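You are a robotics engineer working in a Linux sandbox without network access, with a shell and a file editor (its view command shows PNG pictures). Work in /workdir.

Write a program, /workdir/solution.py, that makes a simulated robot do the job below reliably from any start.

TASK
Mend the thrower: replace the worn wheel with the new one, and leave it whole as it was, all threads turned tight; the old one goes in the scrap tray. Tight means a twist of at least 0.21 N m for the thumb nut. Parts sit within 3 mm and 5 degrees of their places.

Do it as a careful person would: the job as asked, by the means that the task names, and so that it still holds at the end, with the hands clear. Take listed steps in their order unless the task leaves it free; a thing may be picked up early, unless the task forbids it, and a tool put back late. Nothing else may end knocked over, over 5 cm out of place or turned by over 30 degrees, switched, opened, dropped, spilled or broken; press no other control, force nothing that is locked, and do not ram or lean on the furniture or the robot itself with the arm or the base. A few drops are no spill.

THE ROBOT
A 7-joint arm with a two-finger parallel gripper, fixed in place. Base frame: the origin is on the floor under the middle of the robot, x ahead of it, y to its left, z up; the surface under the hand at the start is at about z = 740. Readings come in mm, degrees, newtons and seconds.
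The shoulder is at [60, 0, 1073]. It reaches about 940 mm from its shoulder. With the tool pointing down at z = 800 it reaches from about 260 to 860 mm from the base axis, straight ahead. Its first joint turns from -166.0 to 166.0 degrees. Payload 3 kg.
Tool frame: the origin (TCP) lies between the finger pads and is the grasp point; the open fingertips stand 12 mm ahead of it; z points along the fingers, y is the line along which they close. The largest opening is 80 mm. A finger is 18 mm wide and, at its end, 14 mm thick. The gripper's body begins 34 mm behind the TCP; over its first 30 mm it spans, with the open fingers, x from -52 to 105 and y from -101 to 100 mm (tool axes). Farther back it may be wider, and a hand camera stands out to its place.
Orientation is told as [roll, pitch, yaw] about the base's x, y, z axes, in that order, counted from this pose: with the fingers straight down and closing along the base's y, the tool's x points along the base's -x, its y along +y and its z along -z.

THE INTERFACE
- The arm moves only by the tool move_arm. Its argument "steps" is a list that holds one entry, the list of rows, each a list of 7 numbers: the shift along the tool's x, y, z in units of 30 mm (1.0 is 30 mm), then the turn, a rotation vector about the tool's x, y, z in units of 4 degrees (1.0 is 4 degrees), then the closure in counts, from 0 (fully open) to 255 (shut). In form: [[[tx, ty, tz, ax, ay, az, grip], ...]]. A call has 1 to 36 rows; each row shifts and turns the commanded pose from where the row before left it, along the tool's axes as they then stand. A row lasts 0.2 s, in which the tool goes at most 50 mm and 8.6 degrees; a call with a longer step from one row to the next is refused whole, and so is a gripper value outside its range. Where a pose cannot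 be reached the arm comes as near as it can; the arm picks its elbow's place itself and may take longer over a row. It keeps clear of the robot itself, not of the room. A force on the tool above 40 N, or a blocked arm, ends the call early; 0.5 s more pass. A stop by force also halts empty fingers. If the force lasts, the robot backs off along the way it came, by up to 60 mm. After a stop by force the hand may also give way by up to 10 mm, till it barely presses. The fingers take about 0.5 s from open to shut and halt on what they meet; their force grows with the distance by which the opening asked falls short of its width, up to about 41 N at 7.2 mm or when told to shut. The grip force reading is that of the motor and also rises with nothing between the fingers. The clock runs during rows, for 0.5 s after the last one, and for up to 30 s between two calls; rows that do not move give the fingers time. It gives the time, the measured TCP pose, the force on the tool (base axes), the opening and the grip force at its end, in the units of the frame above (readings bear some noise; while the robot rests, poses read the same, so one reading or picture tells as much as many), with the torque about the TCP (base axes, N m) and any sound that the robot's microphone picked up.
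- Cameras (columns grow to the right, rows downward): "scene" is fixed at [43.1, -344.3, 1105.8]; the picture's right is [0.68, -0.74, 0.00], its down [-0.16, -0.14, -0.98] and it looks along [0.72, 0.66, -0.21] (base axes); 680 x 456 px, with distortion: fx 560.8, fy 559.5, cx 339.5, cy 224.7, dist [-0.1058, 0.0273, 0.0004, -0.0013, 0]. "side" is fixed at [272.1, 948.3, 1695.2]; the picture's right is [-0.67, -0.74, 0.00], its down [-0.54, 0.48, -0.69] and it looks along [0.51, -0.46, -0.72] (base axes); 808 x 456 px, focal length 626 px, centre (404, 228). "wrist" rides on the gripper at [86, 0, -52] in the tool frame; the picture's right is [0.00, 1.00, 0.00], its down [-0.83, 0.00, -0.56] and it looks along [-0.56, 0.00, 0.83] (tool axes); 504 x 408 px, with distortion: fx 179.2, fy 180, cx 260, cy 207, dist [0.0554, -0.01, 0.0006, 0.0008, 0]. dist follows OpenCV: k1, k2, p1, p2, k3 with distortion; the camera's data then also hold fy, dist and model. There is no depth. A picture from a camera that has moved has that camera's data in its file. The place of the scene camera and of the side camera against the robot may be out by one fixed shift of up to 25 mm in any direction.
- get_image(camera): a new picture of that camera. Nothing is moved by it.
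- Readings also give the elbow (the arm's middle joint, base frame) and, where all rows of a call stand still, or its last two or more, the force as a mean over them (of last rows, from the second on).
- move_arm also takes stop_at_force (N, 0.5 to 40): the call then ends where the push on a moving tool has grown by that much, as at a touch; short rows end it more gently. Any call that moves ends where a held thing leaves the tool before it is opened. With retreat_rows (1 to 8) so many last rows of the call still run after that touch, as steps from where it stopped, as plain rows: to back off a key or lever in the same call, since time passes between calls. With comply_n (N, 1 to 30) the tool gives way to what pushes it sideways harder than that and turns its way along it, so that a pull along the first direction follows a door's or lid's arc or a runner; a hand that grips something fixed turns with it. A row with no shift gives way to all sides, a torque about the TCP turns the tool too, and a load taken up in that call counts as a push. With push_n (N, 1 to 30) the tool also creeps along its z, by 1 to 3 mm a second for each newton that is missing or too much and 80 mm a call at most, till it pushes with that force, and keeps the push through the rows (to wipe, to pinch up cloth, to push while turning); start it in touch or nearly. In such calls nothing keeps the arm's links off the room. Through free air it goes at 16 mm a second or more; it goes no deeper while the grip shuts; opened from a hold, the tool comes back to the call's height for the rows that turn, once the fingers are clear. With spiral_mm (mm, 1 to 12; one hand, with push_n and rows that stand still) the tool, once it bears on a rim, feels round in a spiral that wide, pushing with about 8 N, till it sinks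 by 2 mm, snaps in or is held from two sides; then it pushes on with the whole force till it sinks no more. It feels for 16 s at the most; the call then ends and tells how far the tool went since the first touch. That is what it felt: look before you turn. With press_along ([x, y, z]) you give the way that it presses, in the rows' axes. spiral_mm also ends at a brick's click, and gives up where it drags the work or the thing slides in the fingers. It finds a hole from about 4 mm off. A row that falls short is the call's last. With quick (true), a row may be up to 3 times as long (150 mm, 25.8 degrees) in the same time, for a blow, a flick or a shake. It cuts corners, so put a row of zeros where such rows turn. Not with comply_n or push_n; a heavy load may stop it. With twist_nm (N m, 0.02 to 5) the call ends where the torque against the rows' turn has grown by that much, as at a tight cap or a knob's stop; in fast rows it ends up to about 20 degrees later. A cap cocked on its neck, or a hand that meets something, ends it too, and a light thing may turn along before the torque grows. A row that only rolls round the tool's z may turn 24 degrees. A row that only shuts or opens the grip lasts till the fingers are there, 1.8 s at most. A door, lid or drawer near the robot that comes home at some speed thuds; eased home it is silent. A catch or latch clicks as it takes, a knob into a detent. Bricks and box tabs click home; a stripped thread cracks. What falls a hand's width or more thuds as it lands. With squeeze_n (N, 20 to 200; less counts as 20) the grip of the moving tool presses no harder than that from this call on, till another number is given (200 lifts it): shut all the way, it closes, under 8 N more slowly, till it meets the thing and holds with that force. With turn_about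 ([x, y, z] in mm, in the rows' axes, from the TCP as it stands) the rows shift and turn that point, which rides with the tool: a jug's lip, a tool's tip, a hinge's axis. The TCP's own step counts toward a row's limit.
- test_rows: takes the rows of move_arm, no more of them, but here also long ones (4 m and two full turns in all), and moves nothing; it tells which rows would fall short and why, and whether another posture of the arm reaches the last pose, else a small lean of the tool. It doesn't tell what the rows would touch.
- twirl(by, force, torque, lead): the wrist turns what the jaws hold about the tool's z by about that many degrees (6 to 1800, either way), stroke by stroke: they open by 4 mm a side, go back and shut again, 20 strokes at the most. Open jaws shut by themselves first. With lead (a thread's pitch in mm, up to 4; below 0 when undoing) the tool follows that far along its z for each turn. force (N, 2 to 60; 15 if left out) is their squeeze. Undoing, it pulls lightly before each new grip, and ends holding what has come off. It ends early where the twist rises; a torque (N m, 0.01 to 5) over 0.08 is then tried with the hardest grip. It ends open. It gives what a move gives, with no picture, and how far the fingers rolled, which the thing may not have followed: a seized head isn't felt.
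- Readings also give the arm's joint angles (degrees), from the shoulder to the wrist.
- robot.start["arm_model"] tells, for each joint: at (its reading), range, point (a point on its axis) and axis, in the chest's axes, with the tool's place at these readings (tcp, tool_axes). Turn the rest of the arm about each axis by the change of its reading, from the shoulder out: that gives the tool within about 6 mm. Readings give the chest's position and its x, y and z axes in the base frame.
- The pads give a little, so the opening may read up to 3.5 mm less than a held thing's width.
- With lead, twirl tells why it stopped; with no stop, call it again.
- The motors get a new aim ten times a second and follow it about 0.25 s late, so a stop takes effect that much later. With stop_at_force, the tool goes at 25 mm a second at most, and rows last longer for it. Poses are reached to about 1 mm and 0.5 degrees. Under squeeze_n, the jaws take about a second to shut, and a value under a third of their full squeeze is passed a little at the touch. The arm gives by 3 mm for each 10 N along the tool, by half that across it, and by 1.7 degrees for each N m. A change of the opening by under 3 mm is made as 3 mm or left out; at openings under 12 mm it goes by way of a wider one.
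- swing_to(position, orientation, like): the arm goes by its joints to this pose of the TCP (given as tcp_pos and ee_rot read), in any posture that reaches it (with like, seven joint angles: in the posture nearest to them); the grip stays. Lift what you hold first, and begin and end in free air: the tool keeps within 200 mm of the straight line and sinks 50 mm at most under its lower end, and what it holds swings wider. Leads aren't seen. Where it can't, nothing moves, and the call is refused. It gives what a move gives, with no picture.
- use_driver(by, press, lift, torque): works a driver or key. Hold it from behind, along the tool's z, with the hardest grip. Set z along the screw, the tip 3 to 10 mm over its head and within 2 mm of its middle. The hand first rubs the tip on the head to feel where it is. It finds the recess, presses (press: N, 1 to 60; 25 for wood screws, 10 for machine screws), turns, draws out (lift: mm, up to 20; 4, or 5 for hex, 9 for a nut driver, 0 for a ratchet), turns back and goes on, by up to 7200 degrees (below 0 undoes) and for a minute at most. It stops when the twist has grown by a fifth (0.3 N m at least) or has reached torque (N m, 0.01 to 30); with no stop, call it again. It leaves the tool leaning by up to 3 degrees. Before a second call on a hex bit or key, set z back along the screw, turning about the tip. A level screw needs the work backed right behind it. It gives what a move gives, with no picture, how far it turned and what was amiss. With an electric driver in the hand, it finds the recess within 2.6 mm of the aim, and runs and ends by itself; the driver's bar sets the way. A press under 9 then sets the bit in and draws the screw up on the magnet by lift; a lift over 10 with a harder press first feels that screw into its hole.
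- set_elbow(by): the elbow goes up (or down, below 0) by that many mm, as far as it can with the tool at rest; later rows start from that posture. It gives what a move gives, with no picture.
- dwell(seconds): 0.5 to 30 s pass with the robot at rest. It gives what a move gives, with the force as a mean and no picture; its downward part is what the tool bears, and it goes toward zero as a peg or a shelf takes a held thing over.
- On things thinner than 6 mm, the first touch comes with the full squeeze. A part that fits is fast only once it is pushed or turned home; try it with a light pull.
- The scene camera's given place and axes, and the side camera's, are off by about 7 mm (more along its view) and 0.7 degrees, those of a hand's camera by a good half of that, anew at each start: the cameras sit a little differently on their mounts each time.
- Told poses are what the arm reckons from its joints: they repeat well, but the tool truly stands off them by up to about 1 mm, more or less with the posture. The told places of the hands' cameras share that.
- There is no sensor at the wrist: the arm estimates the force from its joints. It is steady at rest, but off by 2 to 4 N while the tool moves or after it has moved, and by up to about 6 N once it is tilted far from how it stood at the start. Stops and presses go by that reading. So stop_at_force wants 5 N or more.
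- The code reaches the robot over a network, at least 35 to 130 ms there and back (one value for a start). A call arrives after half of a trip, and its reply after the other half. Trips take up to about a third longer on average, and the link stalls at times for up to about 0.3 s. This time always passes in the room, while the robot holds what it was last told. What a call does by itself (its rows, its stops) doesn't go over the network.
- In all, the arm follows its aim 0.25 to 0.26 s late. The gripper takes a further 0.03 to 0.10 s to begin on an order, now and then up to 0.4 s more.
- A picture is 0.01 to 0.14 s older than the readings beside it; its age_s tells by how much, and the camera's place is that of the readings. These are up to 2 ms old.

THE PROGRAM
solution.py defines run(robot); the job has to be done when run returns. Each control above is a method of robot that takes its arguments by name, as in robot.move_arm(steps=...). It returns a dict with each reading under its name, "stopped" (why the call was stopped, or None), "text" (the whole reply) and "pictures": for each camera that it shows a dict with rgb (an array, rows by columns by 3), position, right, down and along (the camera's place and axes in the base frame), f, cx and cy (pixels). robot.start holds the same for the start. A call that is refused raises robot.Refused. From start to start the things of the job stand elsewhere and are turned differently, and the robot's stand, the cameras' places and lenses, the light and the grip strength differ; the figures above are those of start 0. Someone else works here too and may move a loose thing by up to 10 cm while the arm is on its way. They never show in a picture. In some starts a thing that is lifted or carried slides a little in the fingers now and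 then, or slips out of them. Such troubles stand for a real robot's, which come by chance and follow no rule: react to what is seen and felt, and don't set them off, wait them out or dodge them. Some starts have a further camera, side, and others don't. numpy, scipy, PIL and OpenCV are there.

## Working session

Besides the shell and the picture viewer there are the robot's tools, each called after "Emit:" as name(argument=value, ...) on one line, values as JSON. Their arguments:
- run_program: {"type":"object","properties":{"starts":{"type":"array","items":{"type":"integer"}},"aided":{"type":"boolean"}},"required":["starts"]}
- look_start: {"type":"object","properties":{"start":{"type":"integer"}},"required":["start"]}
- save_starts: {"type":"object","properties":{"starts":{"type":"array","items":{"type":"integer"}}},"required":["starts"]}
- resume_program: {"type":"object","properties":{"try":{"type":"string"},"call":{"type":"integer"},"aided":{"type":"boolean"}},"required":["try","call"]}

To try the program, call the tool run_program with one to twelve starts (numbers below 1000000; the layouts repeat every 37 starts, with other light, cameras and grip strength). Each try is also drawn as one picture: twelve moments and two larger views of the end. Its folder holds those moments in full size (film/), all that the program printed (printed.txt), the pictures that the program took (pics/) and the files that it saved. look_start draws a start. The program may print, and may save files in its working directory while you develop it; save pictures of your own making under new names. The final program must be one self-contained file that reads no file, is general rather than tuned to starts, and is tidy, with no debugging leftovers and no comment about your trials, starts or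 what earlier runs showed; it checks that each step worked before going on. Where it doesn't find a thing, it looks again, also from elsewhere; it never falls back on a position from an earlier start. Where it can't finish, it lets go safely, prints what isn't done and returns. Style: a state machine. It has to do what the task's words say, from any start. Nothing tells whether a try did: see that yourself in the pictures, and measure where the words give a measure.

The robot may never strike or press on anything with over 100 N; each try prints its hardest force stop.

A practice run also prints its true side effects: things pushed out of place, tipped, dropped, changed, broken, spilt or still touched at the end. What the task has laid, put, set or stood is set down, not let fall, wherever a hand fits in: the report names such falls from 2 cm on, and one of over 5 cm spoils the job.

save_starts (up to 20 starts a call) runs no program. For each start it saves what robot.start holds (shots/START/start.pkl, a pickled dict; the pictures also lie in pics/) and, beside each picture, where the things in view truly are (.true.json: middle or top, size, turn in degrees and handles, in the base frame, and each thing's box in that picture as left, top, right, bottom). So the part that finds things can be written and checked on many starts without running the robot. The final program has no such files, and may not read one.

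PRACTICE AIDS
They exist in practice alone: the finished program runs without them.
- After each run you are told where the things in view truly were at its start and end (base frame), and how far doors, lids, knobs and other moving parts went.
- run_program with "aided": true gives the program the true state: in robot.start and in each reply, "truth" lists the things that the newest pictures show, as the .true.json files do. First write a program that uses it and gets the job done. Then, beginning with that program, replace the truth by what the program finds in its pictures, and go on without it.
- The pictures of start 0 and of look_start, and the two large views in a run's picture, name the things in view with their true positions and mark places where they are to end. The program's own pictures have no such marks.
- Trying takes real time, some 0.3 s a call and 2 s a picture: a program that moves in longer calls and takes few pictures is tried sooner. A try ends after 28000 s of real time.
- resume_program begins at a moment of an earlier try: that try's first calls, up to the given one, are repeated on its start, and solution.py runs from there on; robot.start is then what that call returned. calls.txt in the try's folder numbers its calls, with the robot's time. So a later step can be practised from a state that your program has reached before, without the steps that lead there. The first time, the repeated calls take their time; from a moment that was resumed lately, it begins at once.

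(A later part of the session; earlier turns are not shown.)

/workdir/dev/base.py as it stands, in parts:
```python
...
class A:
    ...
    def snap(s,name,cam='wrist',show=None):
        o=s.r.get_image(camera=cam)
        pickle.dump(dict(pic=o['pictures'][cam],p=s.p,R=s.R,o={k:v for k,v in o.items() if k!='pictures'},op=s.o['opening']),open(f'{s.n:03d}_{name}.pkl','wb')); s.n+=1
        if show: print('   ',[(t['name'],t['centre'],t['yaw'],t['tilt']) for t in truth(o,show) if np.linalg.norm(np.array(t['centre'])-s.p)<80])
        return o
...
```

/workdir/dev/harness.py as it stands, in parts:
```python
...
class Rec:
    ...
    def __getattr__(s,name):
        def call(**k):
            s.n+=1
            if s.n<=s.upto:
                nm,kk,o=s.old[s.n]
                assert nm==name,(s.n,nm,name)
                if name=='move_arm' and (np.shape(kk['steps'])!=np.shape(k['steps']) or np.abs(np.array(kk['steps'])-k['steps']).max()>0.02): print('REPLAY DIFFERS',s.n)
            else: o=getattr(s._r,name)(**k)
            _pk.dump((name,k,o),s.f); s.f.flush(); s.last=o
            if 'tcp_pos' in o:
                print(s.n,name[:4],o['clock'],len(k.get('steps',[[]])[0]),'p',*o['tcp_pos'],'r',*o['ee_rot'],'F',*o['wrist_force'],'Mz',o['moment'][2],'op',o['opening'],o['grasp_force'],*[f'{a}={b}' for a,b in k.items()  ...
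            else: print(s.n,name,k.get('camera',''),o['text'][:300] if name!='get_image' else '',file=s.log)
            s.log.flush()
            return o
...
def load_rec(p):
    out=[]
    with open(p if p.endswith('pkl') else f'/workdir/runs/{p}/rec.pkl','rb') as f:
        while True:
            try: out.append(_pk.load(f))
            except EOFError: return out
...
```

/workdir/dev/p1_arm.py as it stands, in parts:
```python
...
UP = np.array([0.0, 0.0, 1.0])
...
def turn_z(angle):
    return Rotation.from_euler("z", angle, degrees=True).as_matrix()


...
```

```bash
cd /workdir; cat dev/mont.py dev/zoom.py dev/ortho.py; cat shots/0/pics/000_wrist.true.json 2>/dev/null | head -150; ls shots/0 shots/0/pics
```

```text
import sys,pickle,glob,cv2,numpy as np
def mont(files,out,cols=2,scale=2,crop=None):
    ims=[]
    for f in files:
        if f.endswith('pkl'): im=pickle.load(open(f,'rb'))['pic']['rgb'][:,:,::-1].copy()
        else: im=cv2.imread(f)
        if crop: im=im[crop[1]:crop[3],crop[0]:crop[2]]
        im=cv2.resize(im,None,fx=scale,fy=scale,interpolation=cv2.INTER_CUBIC)
        cv2.putText(im,f.split('/')[-1],(5,18),0,0.6,(0,255,255),2); ims.append(im)
    h=max(i.shape[0] for i in ims); w=max(i.shape[1] for i in ims)
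    M=np.zeros((h*((len(ims)+cols-1)//cols),w*cols,3),np.uint8)
    for i,im in enumerate(ims): M[i//cols*h:i//cols*h+im.shape[0],i%cols*w:i%cols*w+im.shape[1]]=im
    cv2.imwrite(out,M)
if __name__=='__main__':
    import argparse
    p=argparse.ArgumentParser(); p.add_argument('f',nargs='+'); p.add_argument('-c',type=int,default=2); p.add_argument('-s',type=float,default=2); p.add_argument('-o',default='/tmp/a.png'); p.add_argument('-r',type=int,nargs=4)
    a=p.parse_args(); mont(a.f,a.o,a.c,a.s,a.r)
import pickle,cv2,numpy as np,sys
def proj(p,X):
    X=np.atleast_2d(X)-p['position']; M=np.array([p['right'],p['down'],p['along']]); c=X@M.T
    x,y=c[:,0]/c[:,2],c[:,1]/c[:,2]; k1,k2,p1,p2,k3=p.get('dist',[0]*5); r2=x*x+y*y; g=1+k1*r2+k2*r2*r2+k3*r2**3
    return np.c_[p['f']*(x*g+2*p1*x*y+p2*(r2+2*x*x))+p['cx'],p.get('fy',p['f'])*(y*g+p1*(r2+2*y*y)+2*p2*x*y)+p['cy']]
def zooms(items,out='/tmp/a.png',half=45,size=480,cols=4):
    ims=[]
    for f,X in items:
        d=pickle.load(open(f,'rb')); p=d['pic']
        u,v=proj(p,d['p'] if X is None else X)[0]; s=size/(2*half)
        im=cv2.warpAffine(p['rgb'][:,:,::-1].copy(),np.array([[s,0,size/2-s*u],[0,s,size/2-s*v]]),(size,size),flags=cv2.INTER_CUBIC)
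        cv2.putText(im,f.split('/')[-1],(5,18),0,0.6,(0,255,255),2); ims.append(im)
    while len(ims)%cols: ims.append(ims[0]*0)
    cv2.imwrite(out,np.vstack([np.hstack(ims[i:i+cols]) for i in range(0,len(ims),cols)]))
from zoom import *
def ortho(p,c,z,half,res):
    n=int(2*half/res); g=(np.arange(n)-n/2+.5)*res
    X,Y=np.meshgrid(c[0]-g,c[1]-g,indexing='ij')
    uv=proj(p,np.c_[X.ravel(),Y.ravel(),np.full(n*n,z)]).astype(np.float32)
    return cv2.remap(p['rgb'][:,:,::-1].copy(),uv[:,0].reshape(n,n),uv[:,1].reshape(n,n),cv2.INTER_CUBIC)
{"time_s": 0.0, "things": [{"name": "drive wheel", "centre": [700.0, 457.0, 809.0], "size": [56.0, 56.0, 28.0], "yaw": -90.0, "tilt": 0, "foot_top_z": [795.0, 823.0], "box": [386, 225, 408, 231]}, {"name": "brass spacer", "centre": [700.0, 457.0, 827.0], "size": [24.0, 24.0, 9.0], "yaw": -90.0, "tilt": 0, "foot_top_z": [823.0, 832.0]}, {"name": "new wheel", "centre": [750.0, 124.0, 754.0], "size": [56.0, 56.0, 28.0], "yaw": 167.0, "tilt": 0, "foot_top_z": [740.0, 768.0], "box": [266, 226, 284, 244]}, {"name": "blue hood", "centre": [725.0, 400.0, 831.0], "size": [204.0, 164.0, 96.0], "yaw": -90.0, "tilt": 0, "foot_top_z": [783.0, 879.0], "box": [328, 213, 442, 277]}, {"name": "thumb nut", "centre": [781.0, 472.0, 867.0], "size": [30.0, 30.0, 24.0], "yaw": -90.0, "tilt": 0, "foot_top_z": [855.0, 879.0], "box": [398, 267, 414, 281]}, {"name": "thumb nut", "centre": [781.0, 328.0, 867.0], "size": [30.0, 30.0, 24.0], "yaw": -90.0, "tilt": 0, "foot_top_z": [855.0, 879.0]}, {"name": "thrower scrap", "top": [815.0, -20.0, 744.0], "size": [134.0, 114.0], "yaw": -90.0}]}shots/0:
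pics
start.pkl

shots/0/pics:
000_scene.json
000_scene.png
000_scene.true.json
000_side.json
000_side.png
000_side.true.json
000_wrist.json
000_wrist.png
000_wrist.true.json
```

View /workdir/start0/pics/000_scene.png

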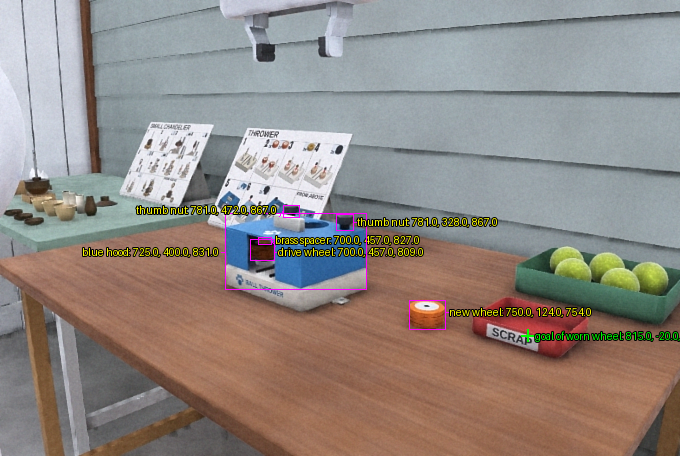

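```bash
cd /workdir/dev; cat > ext.py <<'E'
import sys,pickle,cv2,numpy as np
exec(open('/workdir/dev/harness.py').read())
def pics(run):
    out=[];last=None
    for i,(n,k,o) in enumerate(load_rec(run)):
        if 'tcp_pos' in o: last=o
        if n=='get_image': out.append((i,k['camera'],o['pictures'][k['camera']],o,last))
    return out
def sheet(ims,out='/tmp/a.png',cols=3,scale=1.3):
    ims=[(t,cv2.resize(im,None,fx=scale,fy=scale,interpolation=cv2.INTER_CUBIC)) for t,im in ims]
    h=max(i.shape[0] for _,i in ims); w=max(i.shape[1] for _,i in ims)
    M=np.zeros((h*((len(ims)+cols-1)//cols),w*cols,3),np.uint8)
    for i,(t,im) in enumerate(ims):
        if im.ndim==2: im=cv2.cvtColor(im,cv2.COLOR_GRAY2BGR)
        im=np.ascontiguousarray(im); cv2.putText(im,str(t),(5,18),0,0.6,(0,255,255),2)
        M[i//cols*h:i//cols*h+im.shape[0],i%cols*w:i%cols*w+im.shape[1]]=im
    cv2.imwrite(out,M)
if __name__=='__main__':
    P=pics(sys.argv[1]); sel=[int(x) for x in sys.argv[4:]]
    sheet([(i,p['rgb'][:,:,::-1].copy()) for i,c,p,o,l in P if not sel or i in sel],cols=int(sys.argv[2]),scale=float(sys.argv[3]))
    print([(i,c) for i,c,*_ in P])
E
python ext.py 014_start0 3 1.2 2 4 6 8 10 12 14 16 21
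```

```text
[(2, 'wrist'), (4, 'wrist'), (6, 'wrist'), (8, 'wrist'), (10, 'wrist'), (12, 'wrist'), (14, 'wrist'), (16, 'wrist'), (22, 'wrist'), (24, 'wrist'), (25, 'side'), (26, 'scene'), (30, 'wrist'), (36, 'wrist'), (42, 'wrist'), (48, 'wrist'), (54, 'wrist'), (60, 'wrist'), (66, 'wrist'), (71, 'wrist')]
```

View /tmp/a.png

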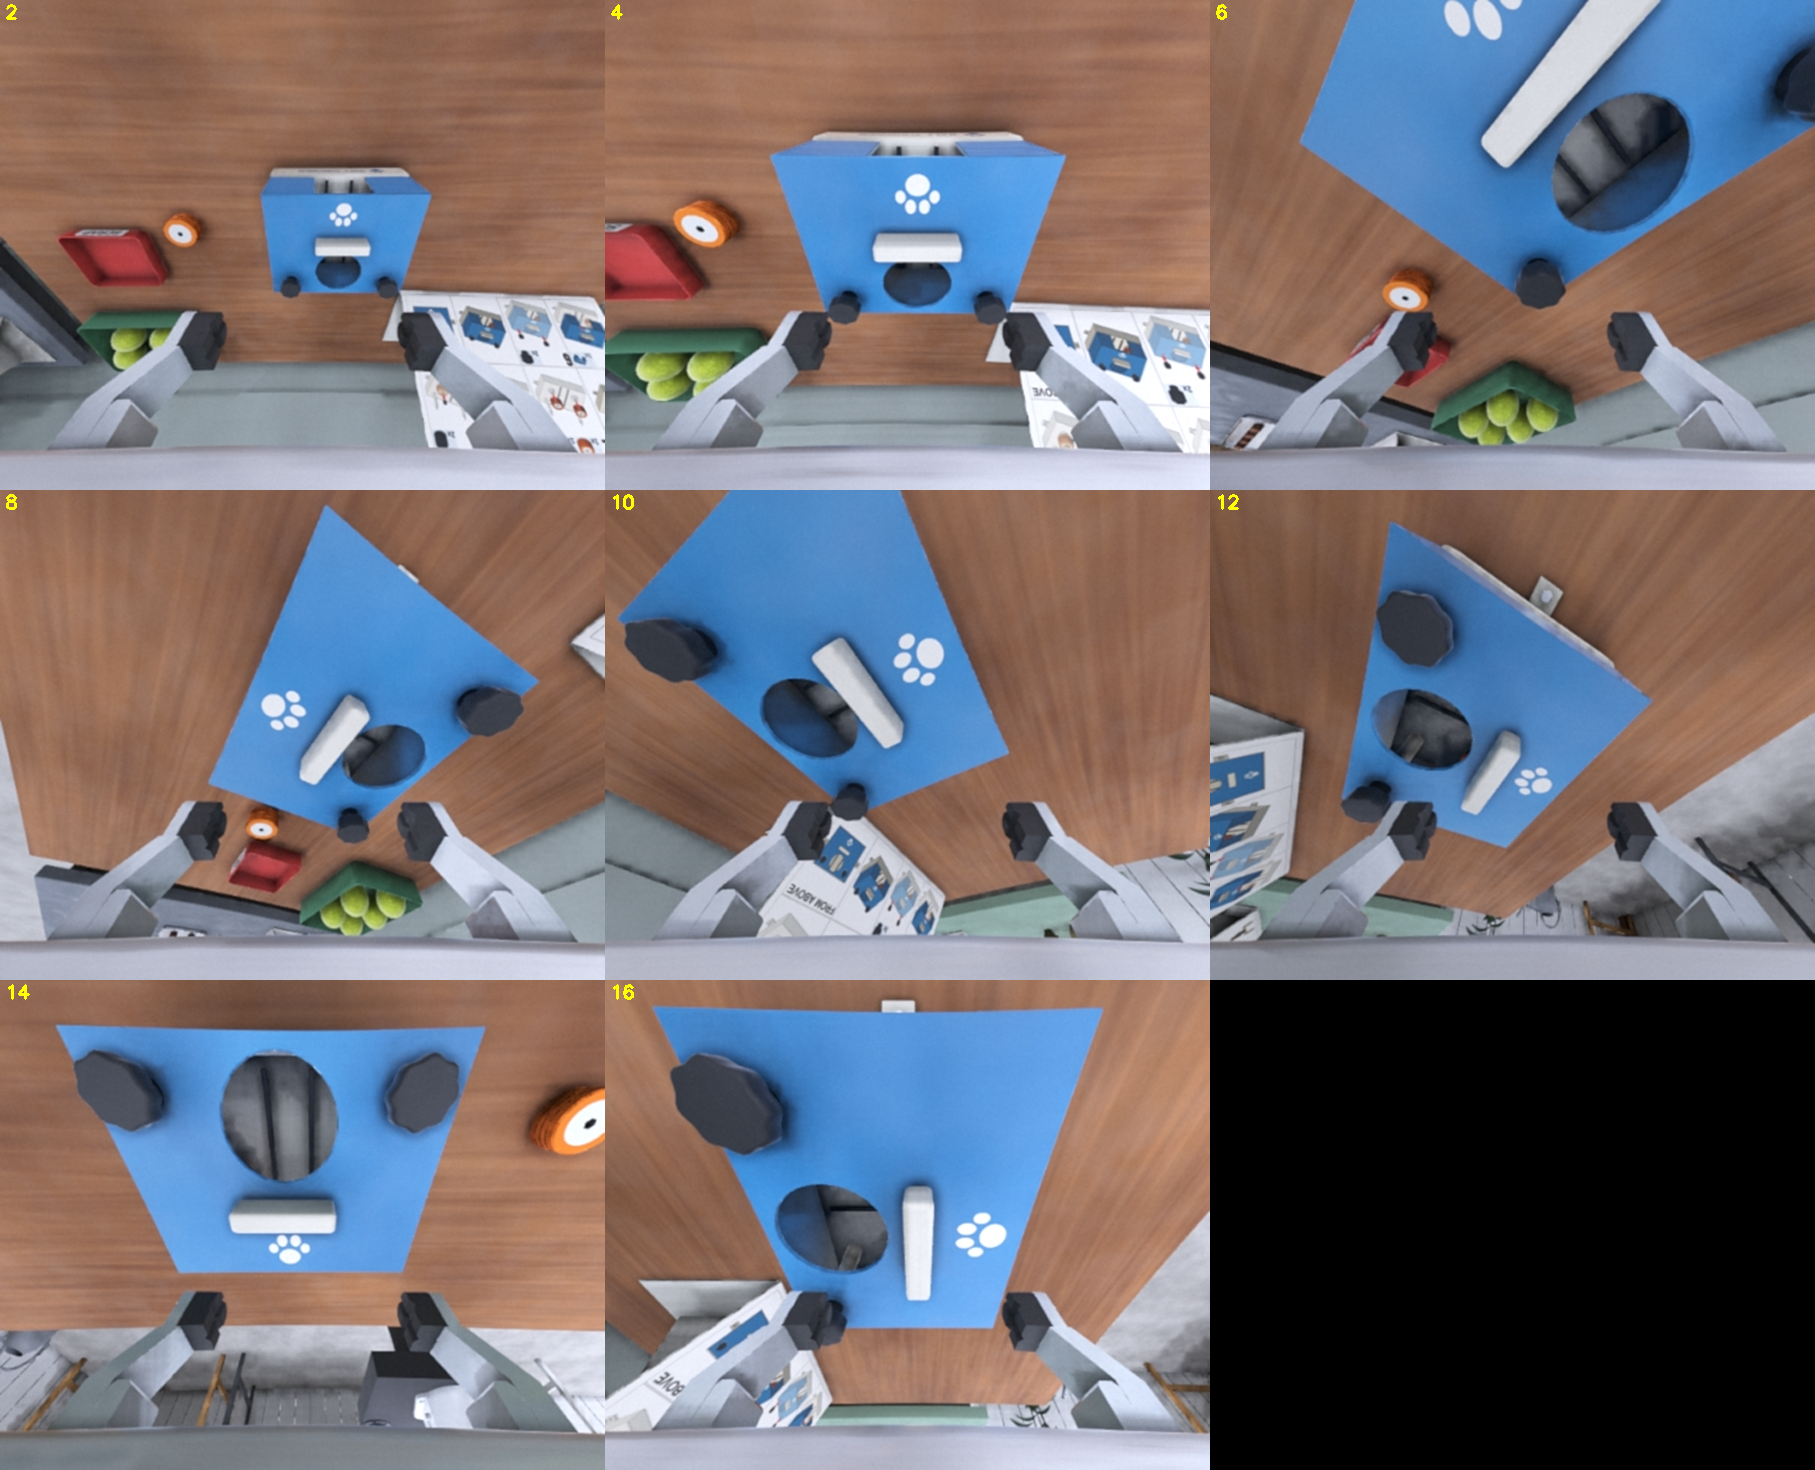

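```bash
cd /workdir/dev; cat > /tmp/c.py <<'E'
import sys; sys.path.insert(0,'/workdir/dev')
from ext import *
from zoom import proj
import json
ims=[]
for s in range(37):
    st=pickle.load(open(f'/workdir/shots/{s}/start.pkl','rb')); p=st['pictures']['wrist']
    if s==0: print({k:v for k,v in p.items() if k!='rgb'}); print({k:v for k,v in st.items() if k not in('pictures','text')})
    ims.append((s,p['rgb'][:,:,::-1].copy()))
    print(s,st['tcp_pos'],st['ee_rot'],p['rgb'].shape,p['f'],list(st['pictures']))
sheet(ims[:20],cols=5,scale=0.78); sheet(ims[20:],'/tmp/b.png',cols=5,scale=0.78)
E
python /tmp/c.py
```

```text
{'position': array([ 344.9,   75.8, 1187.5]), 'right': array([7.0e-04, 1.0e+00, 1.8e-03]), 'down': array([ 0.8273, -0.0016,  0.5618]), 'along': array([ 0.5618,  0.0012, -0.8273]), 'f': 179.2, 'cx': 260.0, 'cy': 207.0, 'fy': 180.0, 'dist': array([ 0.0554, -0.01  ,  0.0006,  0.0008,  0.    ]), 'model': 'radial', 'age_s': 0.08}
{'stopped': None, 'clock': 0.0, 'tcp_pos': [431.3, 75.9, 1136.0], 'ee_rot': [0.0, 0.0, 0.0], 'wrist_force': [-0.1, 0.0, 0.1], 'moment': [0.0, 0.0, 0.0], 'opening': 79.9, 'grasp_force': 0.1, 'joint angles': [8.9, -32.4, 2.3, 140.5, 1.3, 71.9, 10.4], 'elbow': [-39.1, -12.1, 1384.0], 'chest position': [-0.0, 0.0, 1072.9], 'chest axes': [[1.0, 0.0, 0.0], [0.0, 1.0, 0.0], [0.0, 0.0, 1.0]], 'arm_model': {'at': [8.86, -32.41, 2.26, 140.52, 1.32, 71.9, 10.36], 'range': [[-164.0, 164.0], [-99.0, 99.0], [-164.0, 164.0], [6.0, 174.0], [-164.0, 164.0], [-33.0, 179.0], [-209.0, 119.0]], 'point': [[60.0, 0.0, 0.0], [60.0, 0.0, 0.0], [-107.3, -26.1, 266.8], [-39.1, -12.2, 311.0], [344.8, 60.0, 269.9], [344.8, 60.0, 269.9], [431.3, 75.9, 162.9]], 'axis': [[0.0, 0.0, 1.0], [-0.154, 0.9881, 0.0], [-0.5295, -0.0825, 0.8443], [-0.1868, 0.9822, -0.0211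], [0.9349, 0.1711, -0.3111], [-0.1798, 0.9837, 0.0007], [-0.0006, 0.0006, -1.0]], 'slides': [False, False, False, False, False, False, False], 'tcp': [431.3, 75.9, 62.9], 'tool_axes': [[-1.0, 0.0001, 0.0006], [0.0001, 1.0, 0.0006], [-0.0006, 0.0006, -1.0]]}}
0 [431.3, 75.9, 1136.0] [0.0, 0.0, 0.0] (408, 504, 3) 179.2 ['scene', 'wrist', 'side']
1 [-13.1, 418.7, 1120.4] [0.0, 0.1, 0.0] (408, 504, 3) 179.2 ['scene', 'wrist', 'side']
2 [414.0, 253.4, 1155.5] [0.0, 0.0, -0.1] (408, 504, 3) 179.2 ['scene', 'wrist', 'side']
3 [200.5, 471.9, 1057.1] [0.0, 0.0, 0.1] (408, 504, 3) 179.2 ['scene', 'wrist', 'side']
4 [119.0, 542.7, 1078.0] [0.1, 0.0, 0.0] (408, 504, 3) 179.2 ['scene', 'wrist', 'side']
5 [433.2, 227.8, 1076.9] [0.0, 0.1, -0.1] (408, 504, 3) 179.2 ['scene', 'wrist', 'side']
6 [478.4, 77.3, 1110.7] [-0.1, 0.0, 0.1] (408, 504, 3) 179.2 ['scene', 'wrist', 'side']
7 [528.7, 26.5, 1127.2] [0.0, 0.0, 0.0] (408, 504, 3) 179.2 ['scene', 'wrist', 'side']
8 [166.0, 444.6, 1112.3] [0.0, 0.0, 0.0] (408, 504, 3) 179.2 ['scene', 'wrist', 'side']
9 [322.9, 457.3, 1071.7] [0.0, 0.0, 0.0] (408, 504, 3) 179.2 ['scene', 'wrist', 'side']
10 [458.0, -89.3, 1070.0] [0.0, 0.0, 0.0] (408, 504, 3) 179.2 ['scene', 'wrist', 'side']
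11 [468.3, 119.0, 1054.0] [-0.1, 0.1, 0.0] (408, 504, 3) 179.2 ['scene', 'wrist', 'side']
12 [273.2, 395.3, 1146.0] [0.0, 0.0, 0.0] (408, 504, 3) 179.2 ['scene', 'wrist', 'side']
13 [384.7, 296.1, 1090.4] [0.1, -0.1, -0.1] (408, 504, 3) 179.2 ['scene', 'wrist', 'side']
14 [280.7, 484.1, 1128.3] [0.0, 0.0, -0.1] (408, 504, 3) 179.2 ['scene', 'wrist', 'side']
15 [389.4, 244.1, 1130.9] [0.0, 0.1, 0.0] (408, 504, 3) 179.2 ['scene', 'wrist', 'side']
16 [425.4, 263.3, 1096.6] [0.0, 0.1, -0.2] (408, 504, 3) 179.2 ['scene', 'wrist', 'side']
17 [416.2, -106.5, 1059.0] [0.0, 0.1, 0.0] (408, 504, 3) 179.2 ['scene', 'wrist', 'side']
18 [476.8, 228.6, 1094.3] [0.0, 0.0, 0.1] (408, 504, 3) 179.2 ['scene', 'wrist', 'side']
19 [335.4, 349.9, 1082.2] [0.0, 0.0, 0.1] (408, 504, 3) 179.2 ['scene', 'wrist', 'side']
20 [368.3, 421.2, 1068.6] [0.0, 0.0, -0.1] (408, 504, 3) 179.2 ['scene', 'wrist', 'side']
21 [444.5, 203.7, 1142.2] [0.0, 0.0, -0.1] (408, 504, 3) 179.2 ['scene', 'wrist', 'side']
22 [390.0, 288.4, 1112.2] [0.0, 0.0, 0.0] (408, 504, 3) 179.2 ['scene', 'wrist', 'side']
23 [306.9, 301.6, 1134.7] [0.0, 0.0, 0.0] (408, 504, 3) 179.2 ['scene', 'wrist', 'side']
24 [280.1, 484.5, 1137.9] [-0.1, 0.0, 0.0] (408, 504, 3) 179.2 ['scene', 'wrist', 'side']
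25 [401.8, -0.5, 1096.4] [0.0, 0.1, -0.2] (408, 504, 3) 179.2 ['scene', 'wrist', 'side']
26 [454.8, -49.6, 1106.5] [0.0, 0.0, -0.1] (408, 504, 3) 179.2 ['scene', 'wrist', 'side']
27 [239.9, 421.7, 1087.5] [0.1, 0.1, -0.2] (408, 504, 3) 179.2 ['scene', 'wrist', 'side']
28 [312.2, 410.9, 1099.6] [0.0, 0.0, -0.2] (408, 504, 3) 179.2 ['scene', 'wrist', 'side']
29 [329.8, 206.5, 1125.9] [0.0, -0.1, 0.0] (408, 504, 3) 179.2 ['scene', 'wrist', 'side']
30 [163.2, 474.7, 1115.2] [-0.1, 0.0, -0.1] (408, 504, 3) 179.2 ['scene', 'wrist', 'side']
31 [251.0, 415.3, 1159.7] [0.0, 0.0, 0.0] (408, 504, 3) 179.2 ['scene', 'wrist', 'side']
32 [197.3, 472.5, 1124.2] [0.0, 0.0, 0.1] (408, 504, 3) 179.2 ['scene', 'wrist', 'side']
33 [136.0, 432.2, 1074.0] [0.0, 0.0, -0.1] (408, 504, 3) 179.2 ['scene', 'wrist', 'side']
34 [226.2, 398.5, 1107.9] [0.0, 0.0, 0.0] (408, 504, 3) 179.2 ['scene', 'wrist', 'side']
35 [450.9, 56.2, 1138.4] [0.0, 0.0, 0.0] (408, 504, 3) 179.2 ['scene', 'wrist', 'side']
36 [335.6, 385.0, 1069.0] [0.0, 0.0, 0.0] (408, 504, 3) 179.2 ['scene', 'wrist', 'side']
```

View /tmp/a.png

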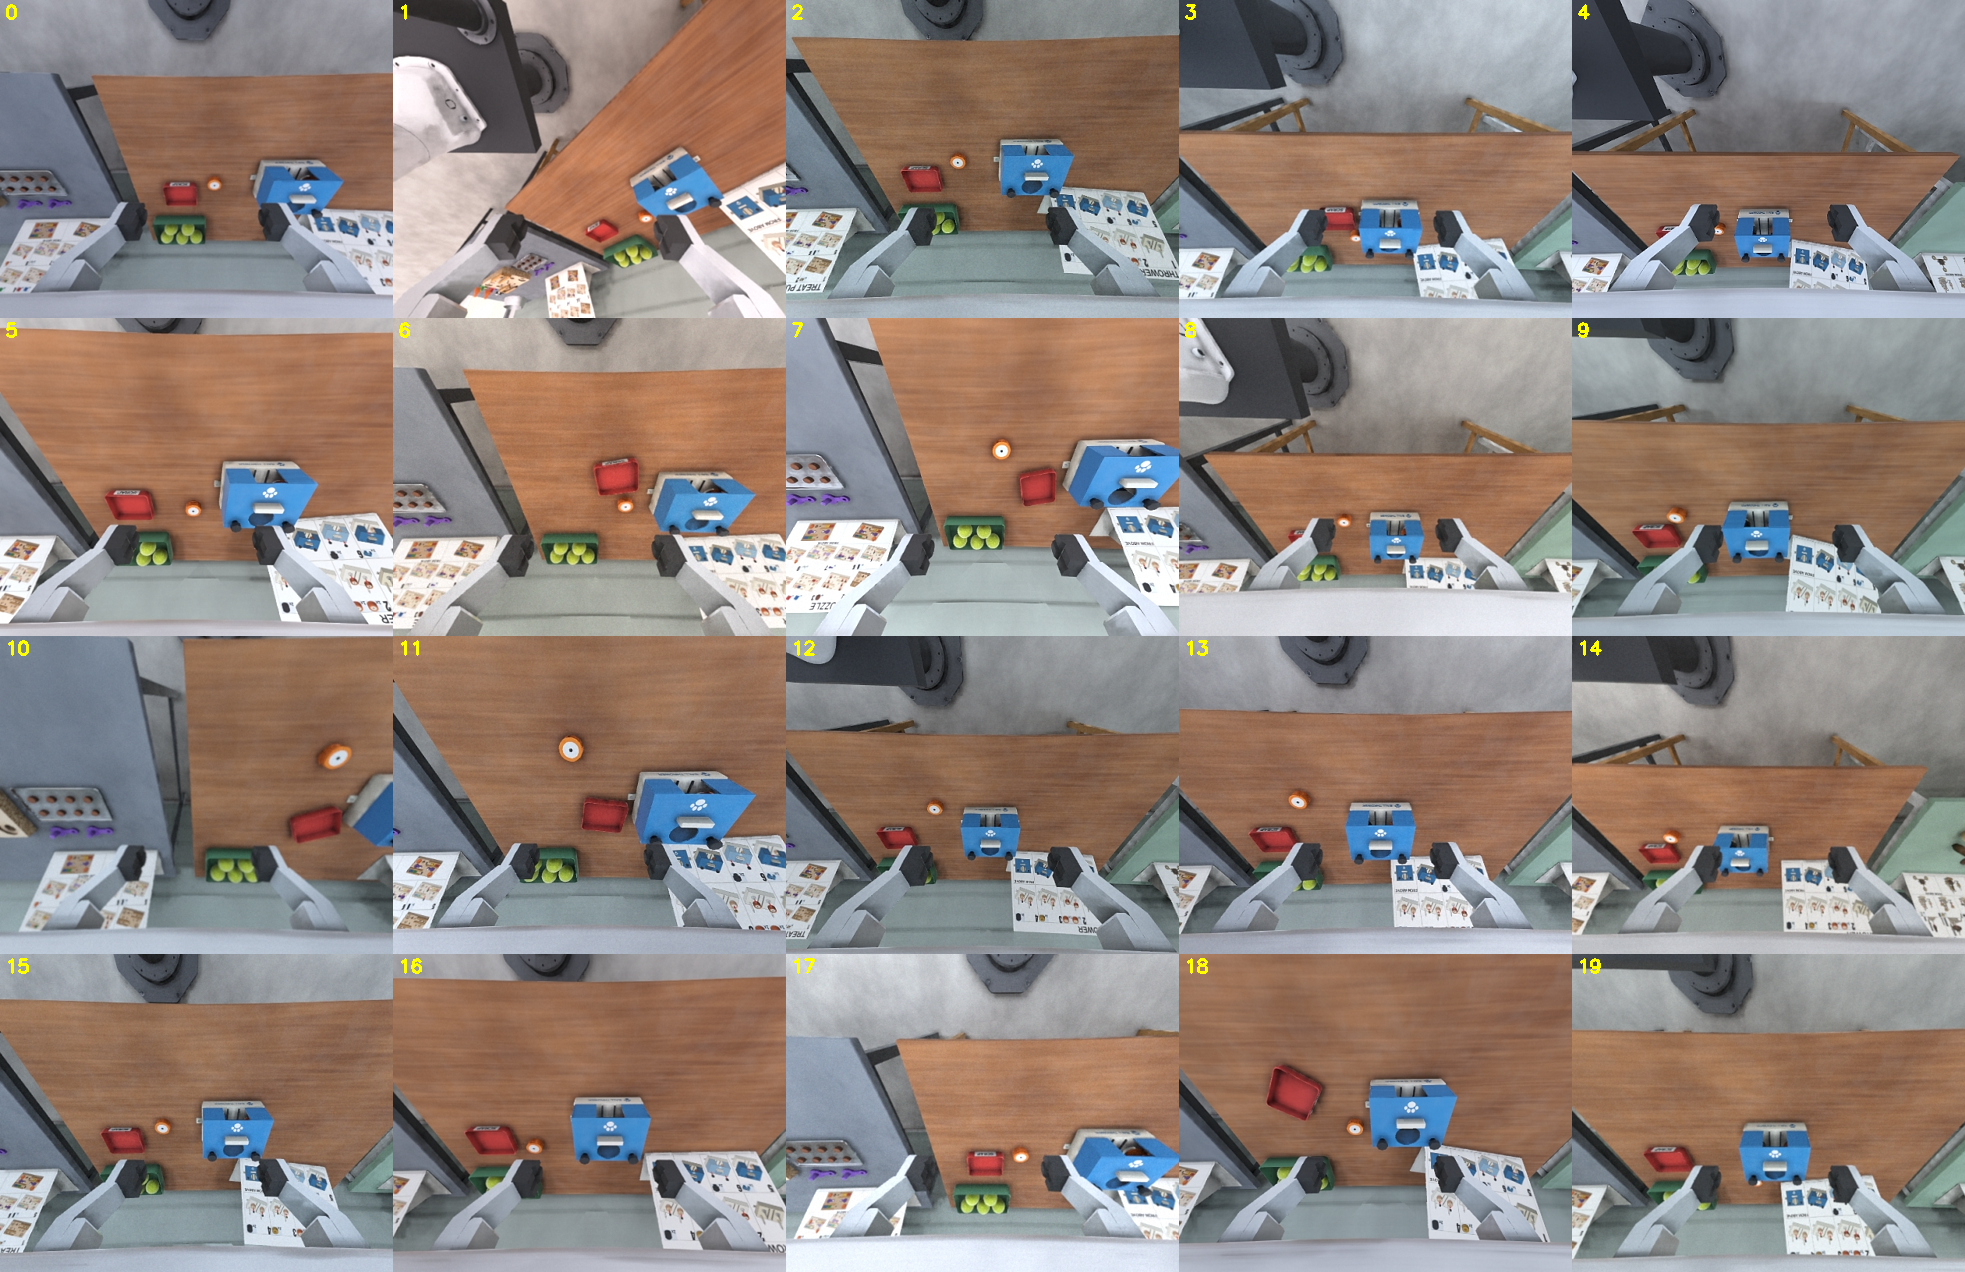

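```bash
cd /workdir/runs; ls 004_start2/*.pkl 005_start2/*.pkl 006_start2/*.pkl 007_start2/*.pkl | xargs -n1 basename | tr '\n' ' '; python ../dev/mont.py 006_start2/0*.pkl -c 4 -s 1.0
```

```text
000_off.pkl 001_lift.pkl 002_lift0.pkl 003_low.pkl 004_set.pkl 005_set2.pkl 006_stud.pkl 007_stud.pkl 008_handle.pkl 009_handle.pkl 010_handle.pkl 000_handle.pkl 001_lift.pkl 002_lift.pkl 003_side.pkl 004_scene.pkl 005_carry.pkl 006_set.pkl 007_hood.pkl 008_over.pkl 009_side.pkl 010_scene.pkl 011_worn.pkl 012_good.pkl 013_both.pkl 014_worn.pkl 000_cap.pkl 001_cap.pkl 002_cap.pkl 003_cap.pkl 004_capdown.pkl 005_nocap.pkl 006_nocap.pkl 007_spacer.pkl 008_spacer.pkl 009_spacer.pkl 010_spdown.pkl 011_nosp.pkl 012_wheel.pkl 013_wheel.pkl 014_wheel.pkl 015_tray.pkl 016_shaft.pkl 017_shaft.pkl 018_shaft.pkl 019_shaft.pkl 000_new.pkl 001_newheld.pkl 002_above.pkl 003_in.pkl 004_on.pkl 005_above.pkl 006_in.pkl 007_on.pkl 008_above.pkl 009_in.pkl 010_in.pkl 011_on.pkl 012_hood.pkl 013_above.pkl 014_above.pkl 015_in.pkl 016_on.pkl 017_above.pkl 018_in.pkl 
```

View /tmp/a.png

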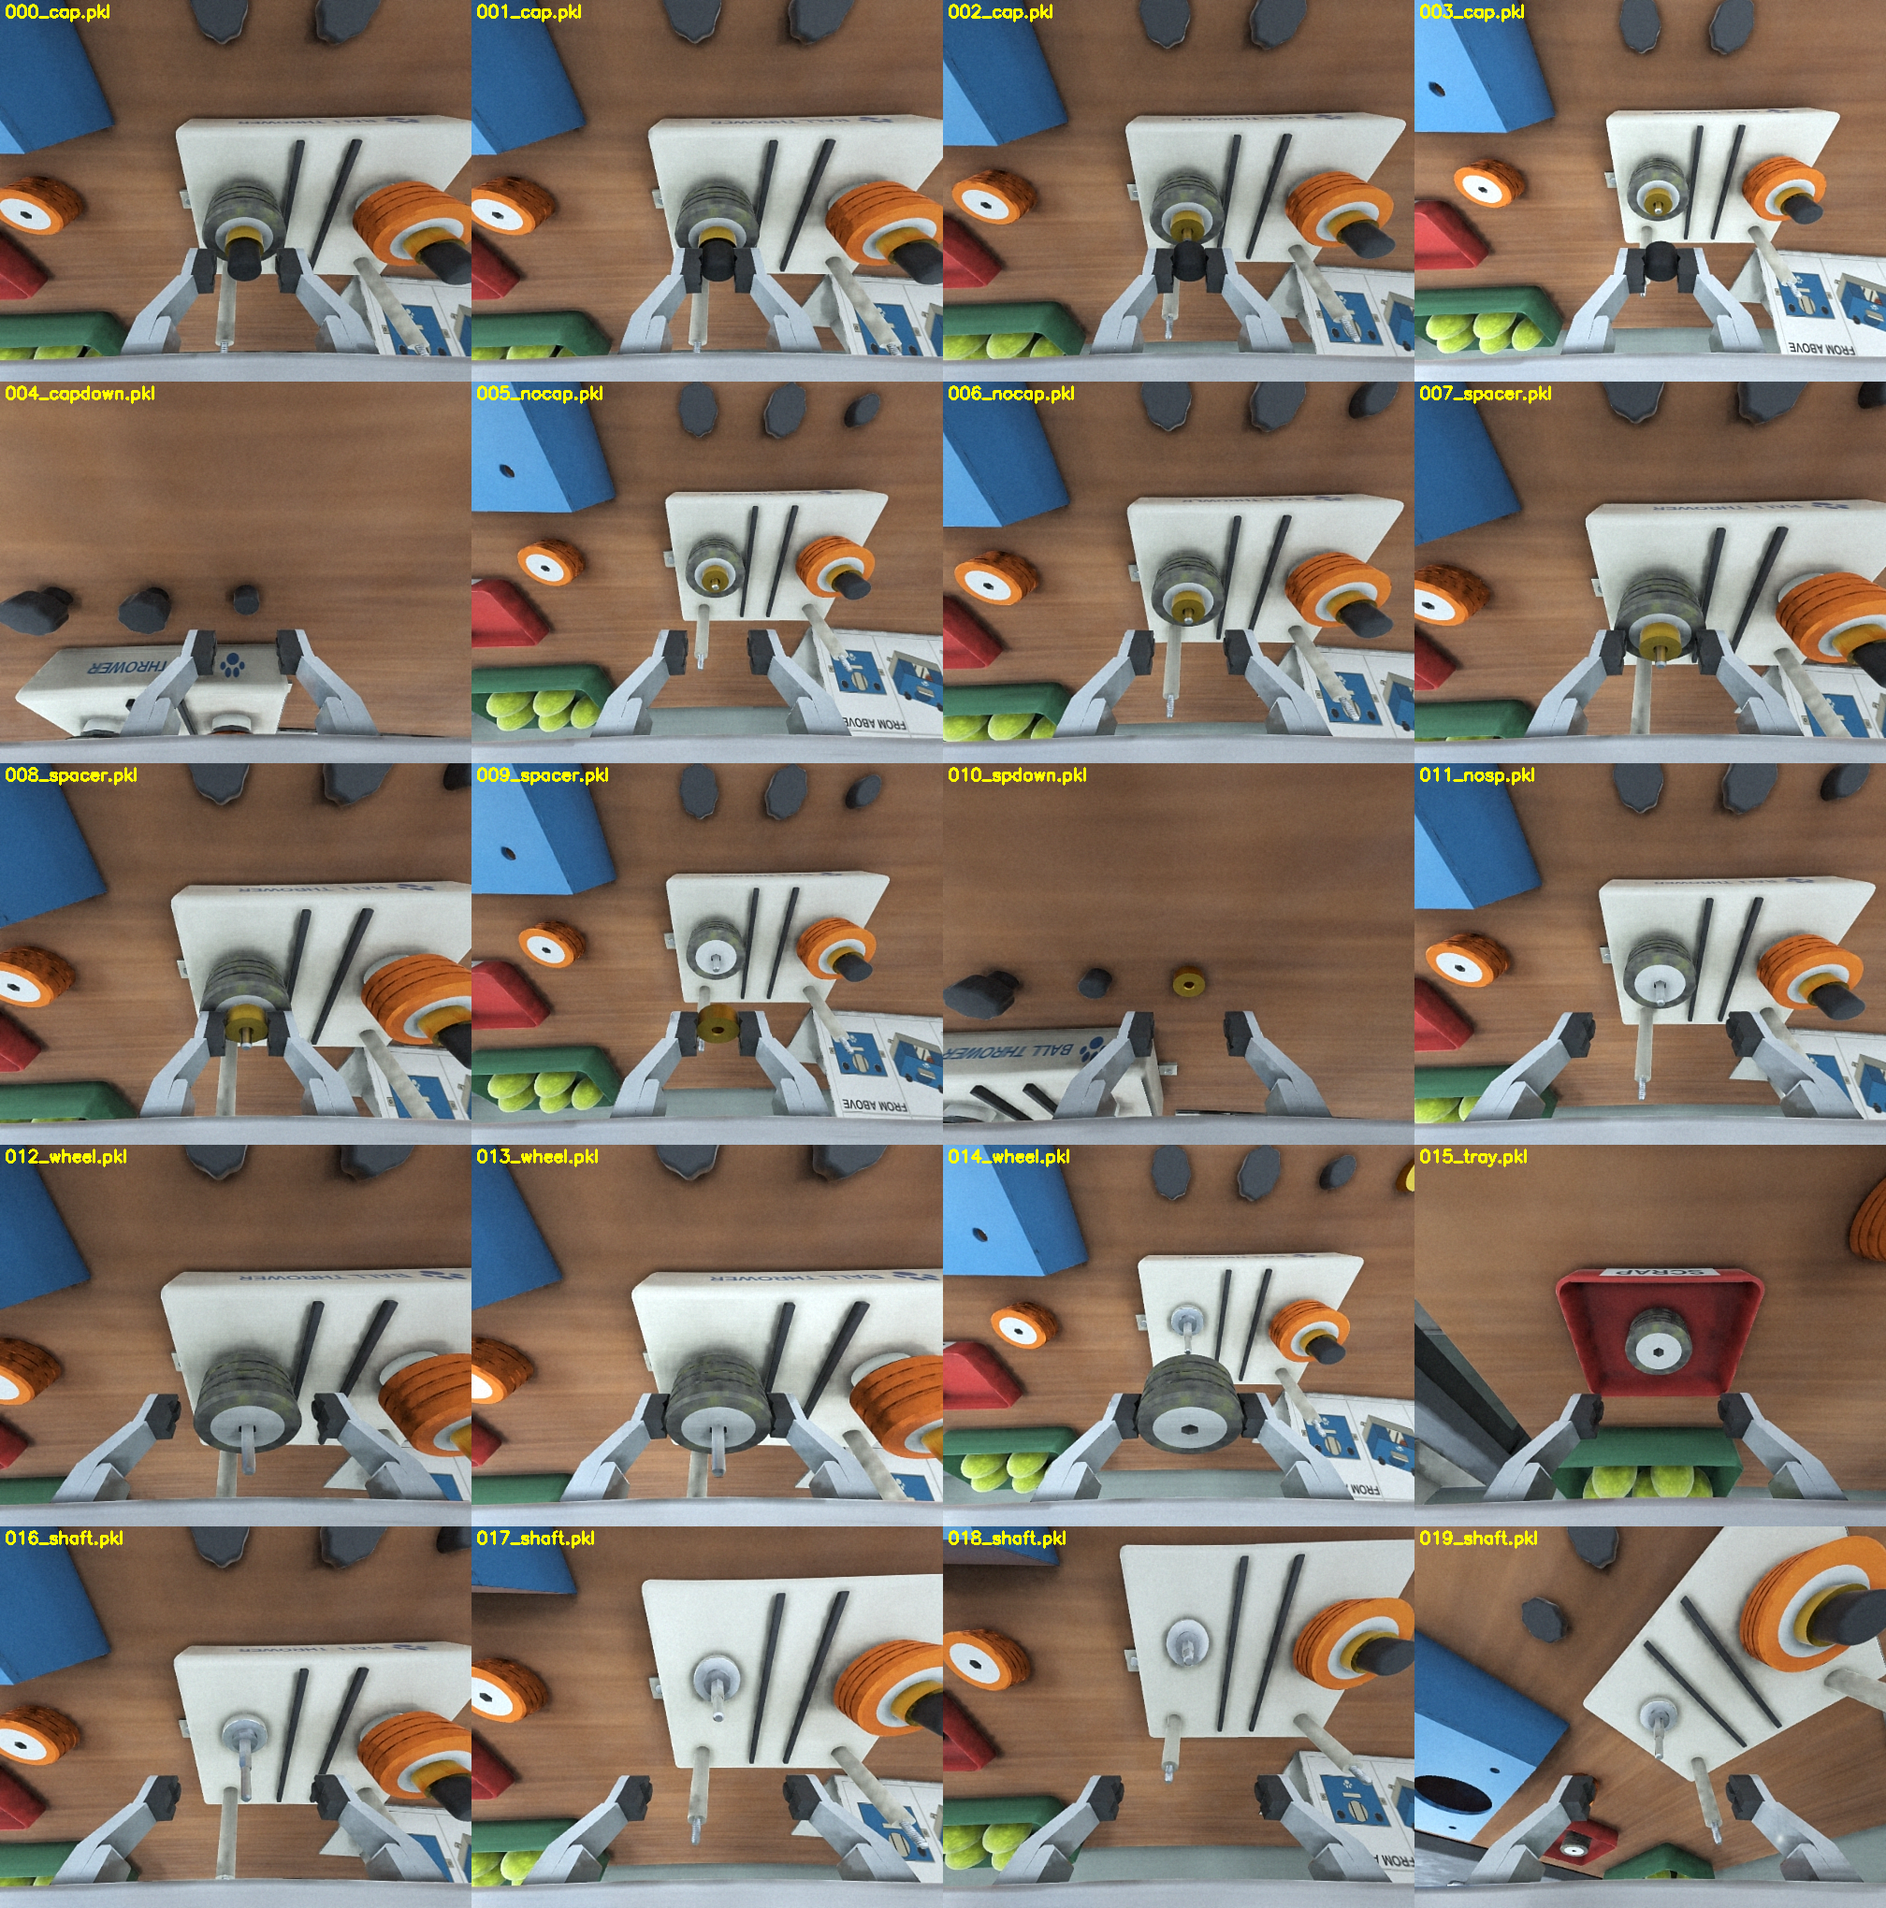

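```bash
cd /workdir/dev; cat > t1.py <<'E'
exec(open('p1_arm.py').read())
from ext import *
class View:
    def __init__(self, picture, mount=np.zeros(6)):
        self.rgb = picture["rgb"].astype(np.float32)
        self.lens = np.array([[picture["f"], 0, picture["cx"]], [0, picture.get("fy", picture["f"]), picture["cy"]], [0, 0, 1]])
        self.distortion = np.array(picture.get("dist", np.zeros(5)), float)
        self.told_place = np.array(picture["position"], float)
        self.told_axes = Rotation.from_matrix(np.array([picture["right"], picture["down"], picture["along"]]).T).as_matrix()
        self.remount(mount)
    def remount(self, mount):
        self.place = self.told_place + self.told_axes @ mount[:3]
        self.axes = self.told_axes @ Rotation.from_rotvec(mount[3:], degrees=True).as_matrix()
    def project(self, points):
        seen = (np.asarray(points) - self.place) @ self.axes
        x, y = np.moveaxis(seen[..., :2] / np.maximum(seen[..., 2:], 1e-3), -1, 0)
        k1, k2, p1, p2, _ = self.distortion
        r2 = np.minimum(x * x + y * y, 4.5)
        gain = 1 + k1 * r2 + k2 * r2 * r2
        bent = np.stack([x * gain + 2 * p1 * x * y + p2 * (r2 + 2 * x * x), y * gain + p1 * (r2 + 2 * y * y) + 2 * p2 * x * y], -1)
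        return bent * np.diag(self.lens)[:2] + self.lens[:2, 2]
def sample(layer,px): return ndimage.map_coordinates(layer,[px[...,1],px[...,0]],order=1,cval=np.nan)
def find_edges(layer,px,normal,reach,least):
    steps=np.arange(-reach-1,reach+1.01,0.25)
    prof=sample(layer,px[:,None]+steps[None,:,None]*normal[:,None])
    ok=~np.isnan(prof).any(1); prof=np.nan_to_num(prof)
    fall=-ndimage.gaussian_filter1d(prof,2.5,axis=1,order=1,mode='nearest')*4
    k=fall[:,4:-4].argmax(1)+4; i=np.arange(len(px)); a,b,c=fall[i,k-1],fall[i,k],fall[i,k+1]
    off=steps[k]+0.25*np.clip((a-c)/(2*np.minimum(a-2*b+c,-1e-6)),-1,1)
    return px+off[:,None]*normal, ok&(b>least)&(b>=a)&(b>=c)
def ellipse(x,y,rx,ry,n,sign=1):
    t=np.linspace(0,2*np.pi,n,endpoint=False); p=np.c_[x+rx*np.cos(t),y+ry*np.sin(t),0*t]; nn=np.c_[np.cos(t)/rx,np.sin(t)/ry,0*t]
    return p,sign*nn/np.linalg.norm(nn,axis=1)[:,None]
def model(g):
    P=[];N=[];K=[]
    hx,hy=g[0:2]
    for s in (1,-1):
        t=np.linspace(-1,1,34)[1:-1]
        P+=[np.c_[0*t+s*hx,t*hy,0*t],np.c_[t*hx,0*t+s*hy,0*t]]; N+=[np.tile([s,0,0.],(len(t),1)),np.tile([0,s,0.],(len(t),1))]; K+=[0]*2*len(t)
    for k,e in enumerate([(g[2],0,g[3],g[3],36),(g[4],0,g[5],g[6],16),(g[7],g[8],g[9],g[10],10),(g[7],-g[8],g[9],g[10],10),(g[11],g[12],g[13],g[14],10),(g[11],-g[12],g[13],g[14],10)]):
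        p,n=ellipse(*e,sign=-1); P.append(p); N.append(n); K+=[k+1]*len(p)
    return np.vstack(P),np.vstack(N),np.array(K)
G0=np.array([82,102,38,35,-62.7,8.4,9.3,-45.7,5.5,5.9,4.3,-53.7,13.3,5.2,3.8])
def fit(views,x,free_g=False,verbose=True,per_view=0):
    nv=len(views); x=np.r_[x,np.zeros(6),G0,np.zeros(3*nv)]
    for reach in (12,6,3,2,2):
        M=[]; P,N,K=model(x[10:25]); R=turn_z(x[3])
        for j,v in enumerate(views):
            v.remount(x[4:10]); W=P@R.T+x[:3]+x[25+3*j:28+3*j]; WN=N@R.T
            px=v.project(W); tan=v.project(W+np.cross(UP,WN)*.5)-px; n=np.c_[tan[:,1],-tan[:,0]]; n/=np.linalg.norm(n,axis=1)[:,None]+1e-9
            n*=np.sign(((v.project(W+WN*.5)-px)*n).sum(1))[:,None]
            lay=v.rgb[...,2]-v.rgb[...,0]
            e,ok=find_edges(lay,px,n,reach,15)
            ok&=(((v.place-W)*WN).sum(1)<0)|(K>1)
            if reach>3: ok&=K<3
            M.append((e[ok],n[ok],ok))
        def res(x):
            P,N,K=model(x[10:25] if free_g else G0); W=P@turn_z(x[3]).T+x[:3]; out=[]
            for j,(v,(e,n,ok)) in enumerate(zip(views,M)):
                v.remount(x[4:10]); out.append(((v.project(W[ok]+x[25+3*j:28+3*j]*(per_view>0))-e)*n).sum(1))
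            return np.r_[np.concatenate(out),x[4:7]/20,x[7:10]/4,(x[10:25]-G0)*.02,x[25:]*(per_view or 1)]
        s=least_squares(res,x,loss='cauchy',f_scale=max(.4,reach/6)); x=s.x
    r=s.fun[:sum(len(m[0]) for m in M)]
    if verbose: print('hood',x[:4].round(2),'mount',x[4:10].round(2),'n',len(r),'mad',np.median(abs(r)).round(3))
    if free_g: print(x[10:25].round(2))
    if per_view: print(x[25:].reshape(-1,3).round(2))
    return x,M
if __name__=='__main__':
    np.set_printoptions(suppress=True,linewidth=200)
    PP=pics('014_start0')[:8]; V=[View(p[2]) for p in PP]
    x0=[725,400,855,0]
    x,M=fit(V,x0); fit(V,x0,True); x,M=fit(V,x0,True,per_view=1)
    for sel in ([1,3,4,6],[1,3,7],[0,1,7],[0,3,5],[1,6],[1],[7]): print(sel,end=' '); fit([V[i] for i in sel],x0)
    ims=[]
    for v,(e,n,ok) in zip(V,M):
        im=v.rgb[:,:,::-1].astype(np.uint8).copy()
        for q in e: cv2.circle(im,tuple(int(round(a)) for a in q),1,(0,0,255),-1)
        ims.append(('',im))
    sheet(ims,cols=4,scale=1)
E
time python t1.py
```

```text
hood [725.38 399.49 838.06  -0.06] mount [ 0.37 -5.78 14.86  0.22 -0.03 -0.13] n 1237 mad 0.198
hood [725.38 399.61 906.28   0.07] mount [  0.35  32.56 -42.39   0.2    0.02  -0.25] n 1245 mad 0.167
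[ 82.39 102.57  40.27  35.23 -62.96   8.25   9.19 -45.64   5.57   5.83   4.21 -53.87  13.52   4.9    3.88]
hood [725.37 399.59 854.13   0.03] mount [ 0.44  3.1   1.26  0.17 -0.01 -0.24] n 1244 mad 0.109
[ 82.03 102.25  40.09  35.13 -62.85   8.23   9.15 -45.53   5.54   5.82   4.2  -53.75  13.48   4.91   3.87]
[[ 0.07 -0.06  0.02]
 [ 0.14  0.1   0.23]
 [-0.1  -0.04  0.02]
 [-0.07 -0.01 -0.06]
 [-0.    0.05  0.02]
 [ 0.06  0.14  0.18]
 [ 0.12 -0.02 -0.15]
 [-0.54 -0.16 -0.31]]
[1, 3, 4, 6] hood [725.4  399.62 842.62   0.02] mount [ 0.53 -3.71 11.07  0.09 -0.04 -0.25] n 671 mad 0.194
[1, 3, 7] hood [725.21 398.65 853.01  -2.01] mount [ 3.24  1.98  2.4   0.07 -1.13  1.53] n 511 mad 0.192
[0, 1, 7] hood [725.47 399.22 853.34   0.35] mount [-0.08  2.5   1.94  0.16  0.04 -0.55] n 479 mad 0.196
[0, 3, 5] hood [725.32 399.82 853.51   0.08] mount [ 0.26  2.62  1.98  0.17  0.08 -0.28] n 478 mad 0.129
[1, 6] hood [725.52 399.56 853.88  -0.09] mount [ 0.94  2.68  1.71  0.14 -0.16 -0.22] n 328 mad 0.179
[1] hood [722.41 398.5  854.24  -0.22] mount [-0.    0.    0.    0.06 -0.2  -0.13] n 150 mad 0.107
[7] hood [726.37 395.74 853.26  -0.16] mount [ 0.    0.   -0.    0.23 -0.35 -0.23] n 180 mad 0.138
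real	0m9.127s
user	0m13.277s
sys	0m0.168s
```

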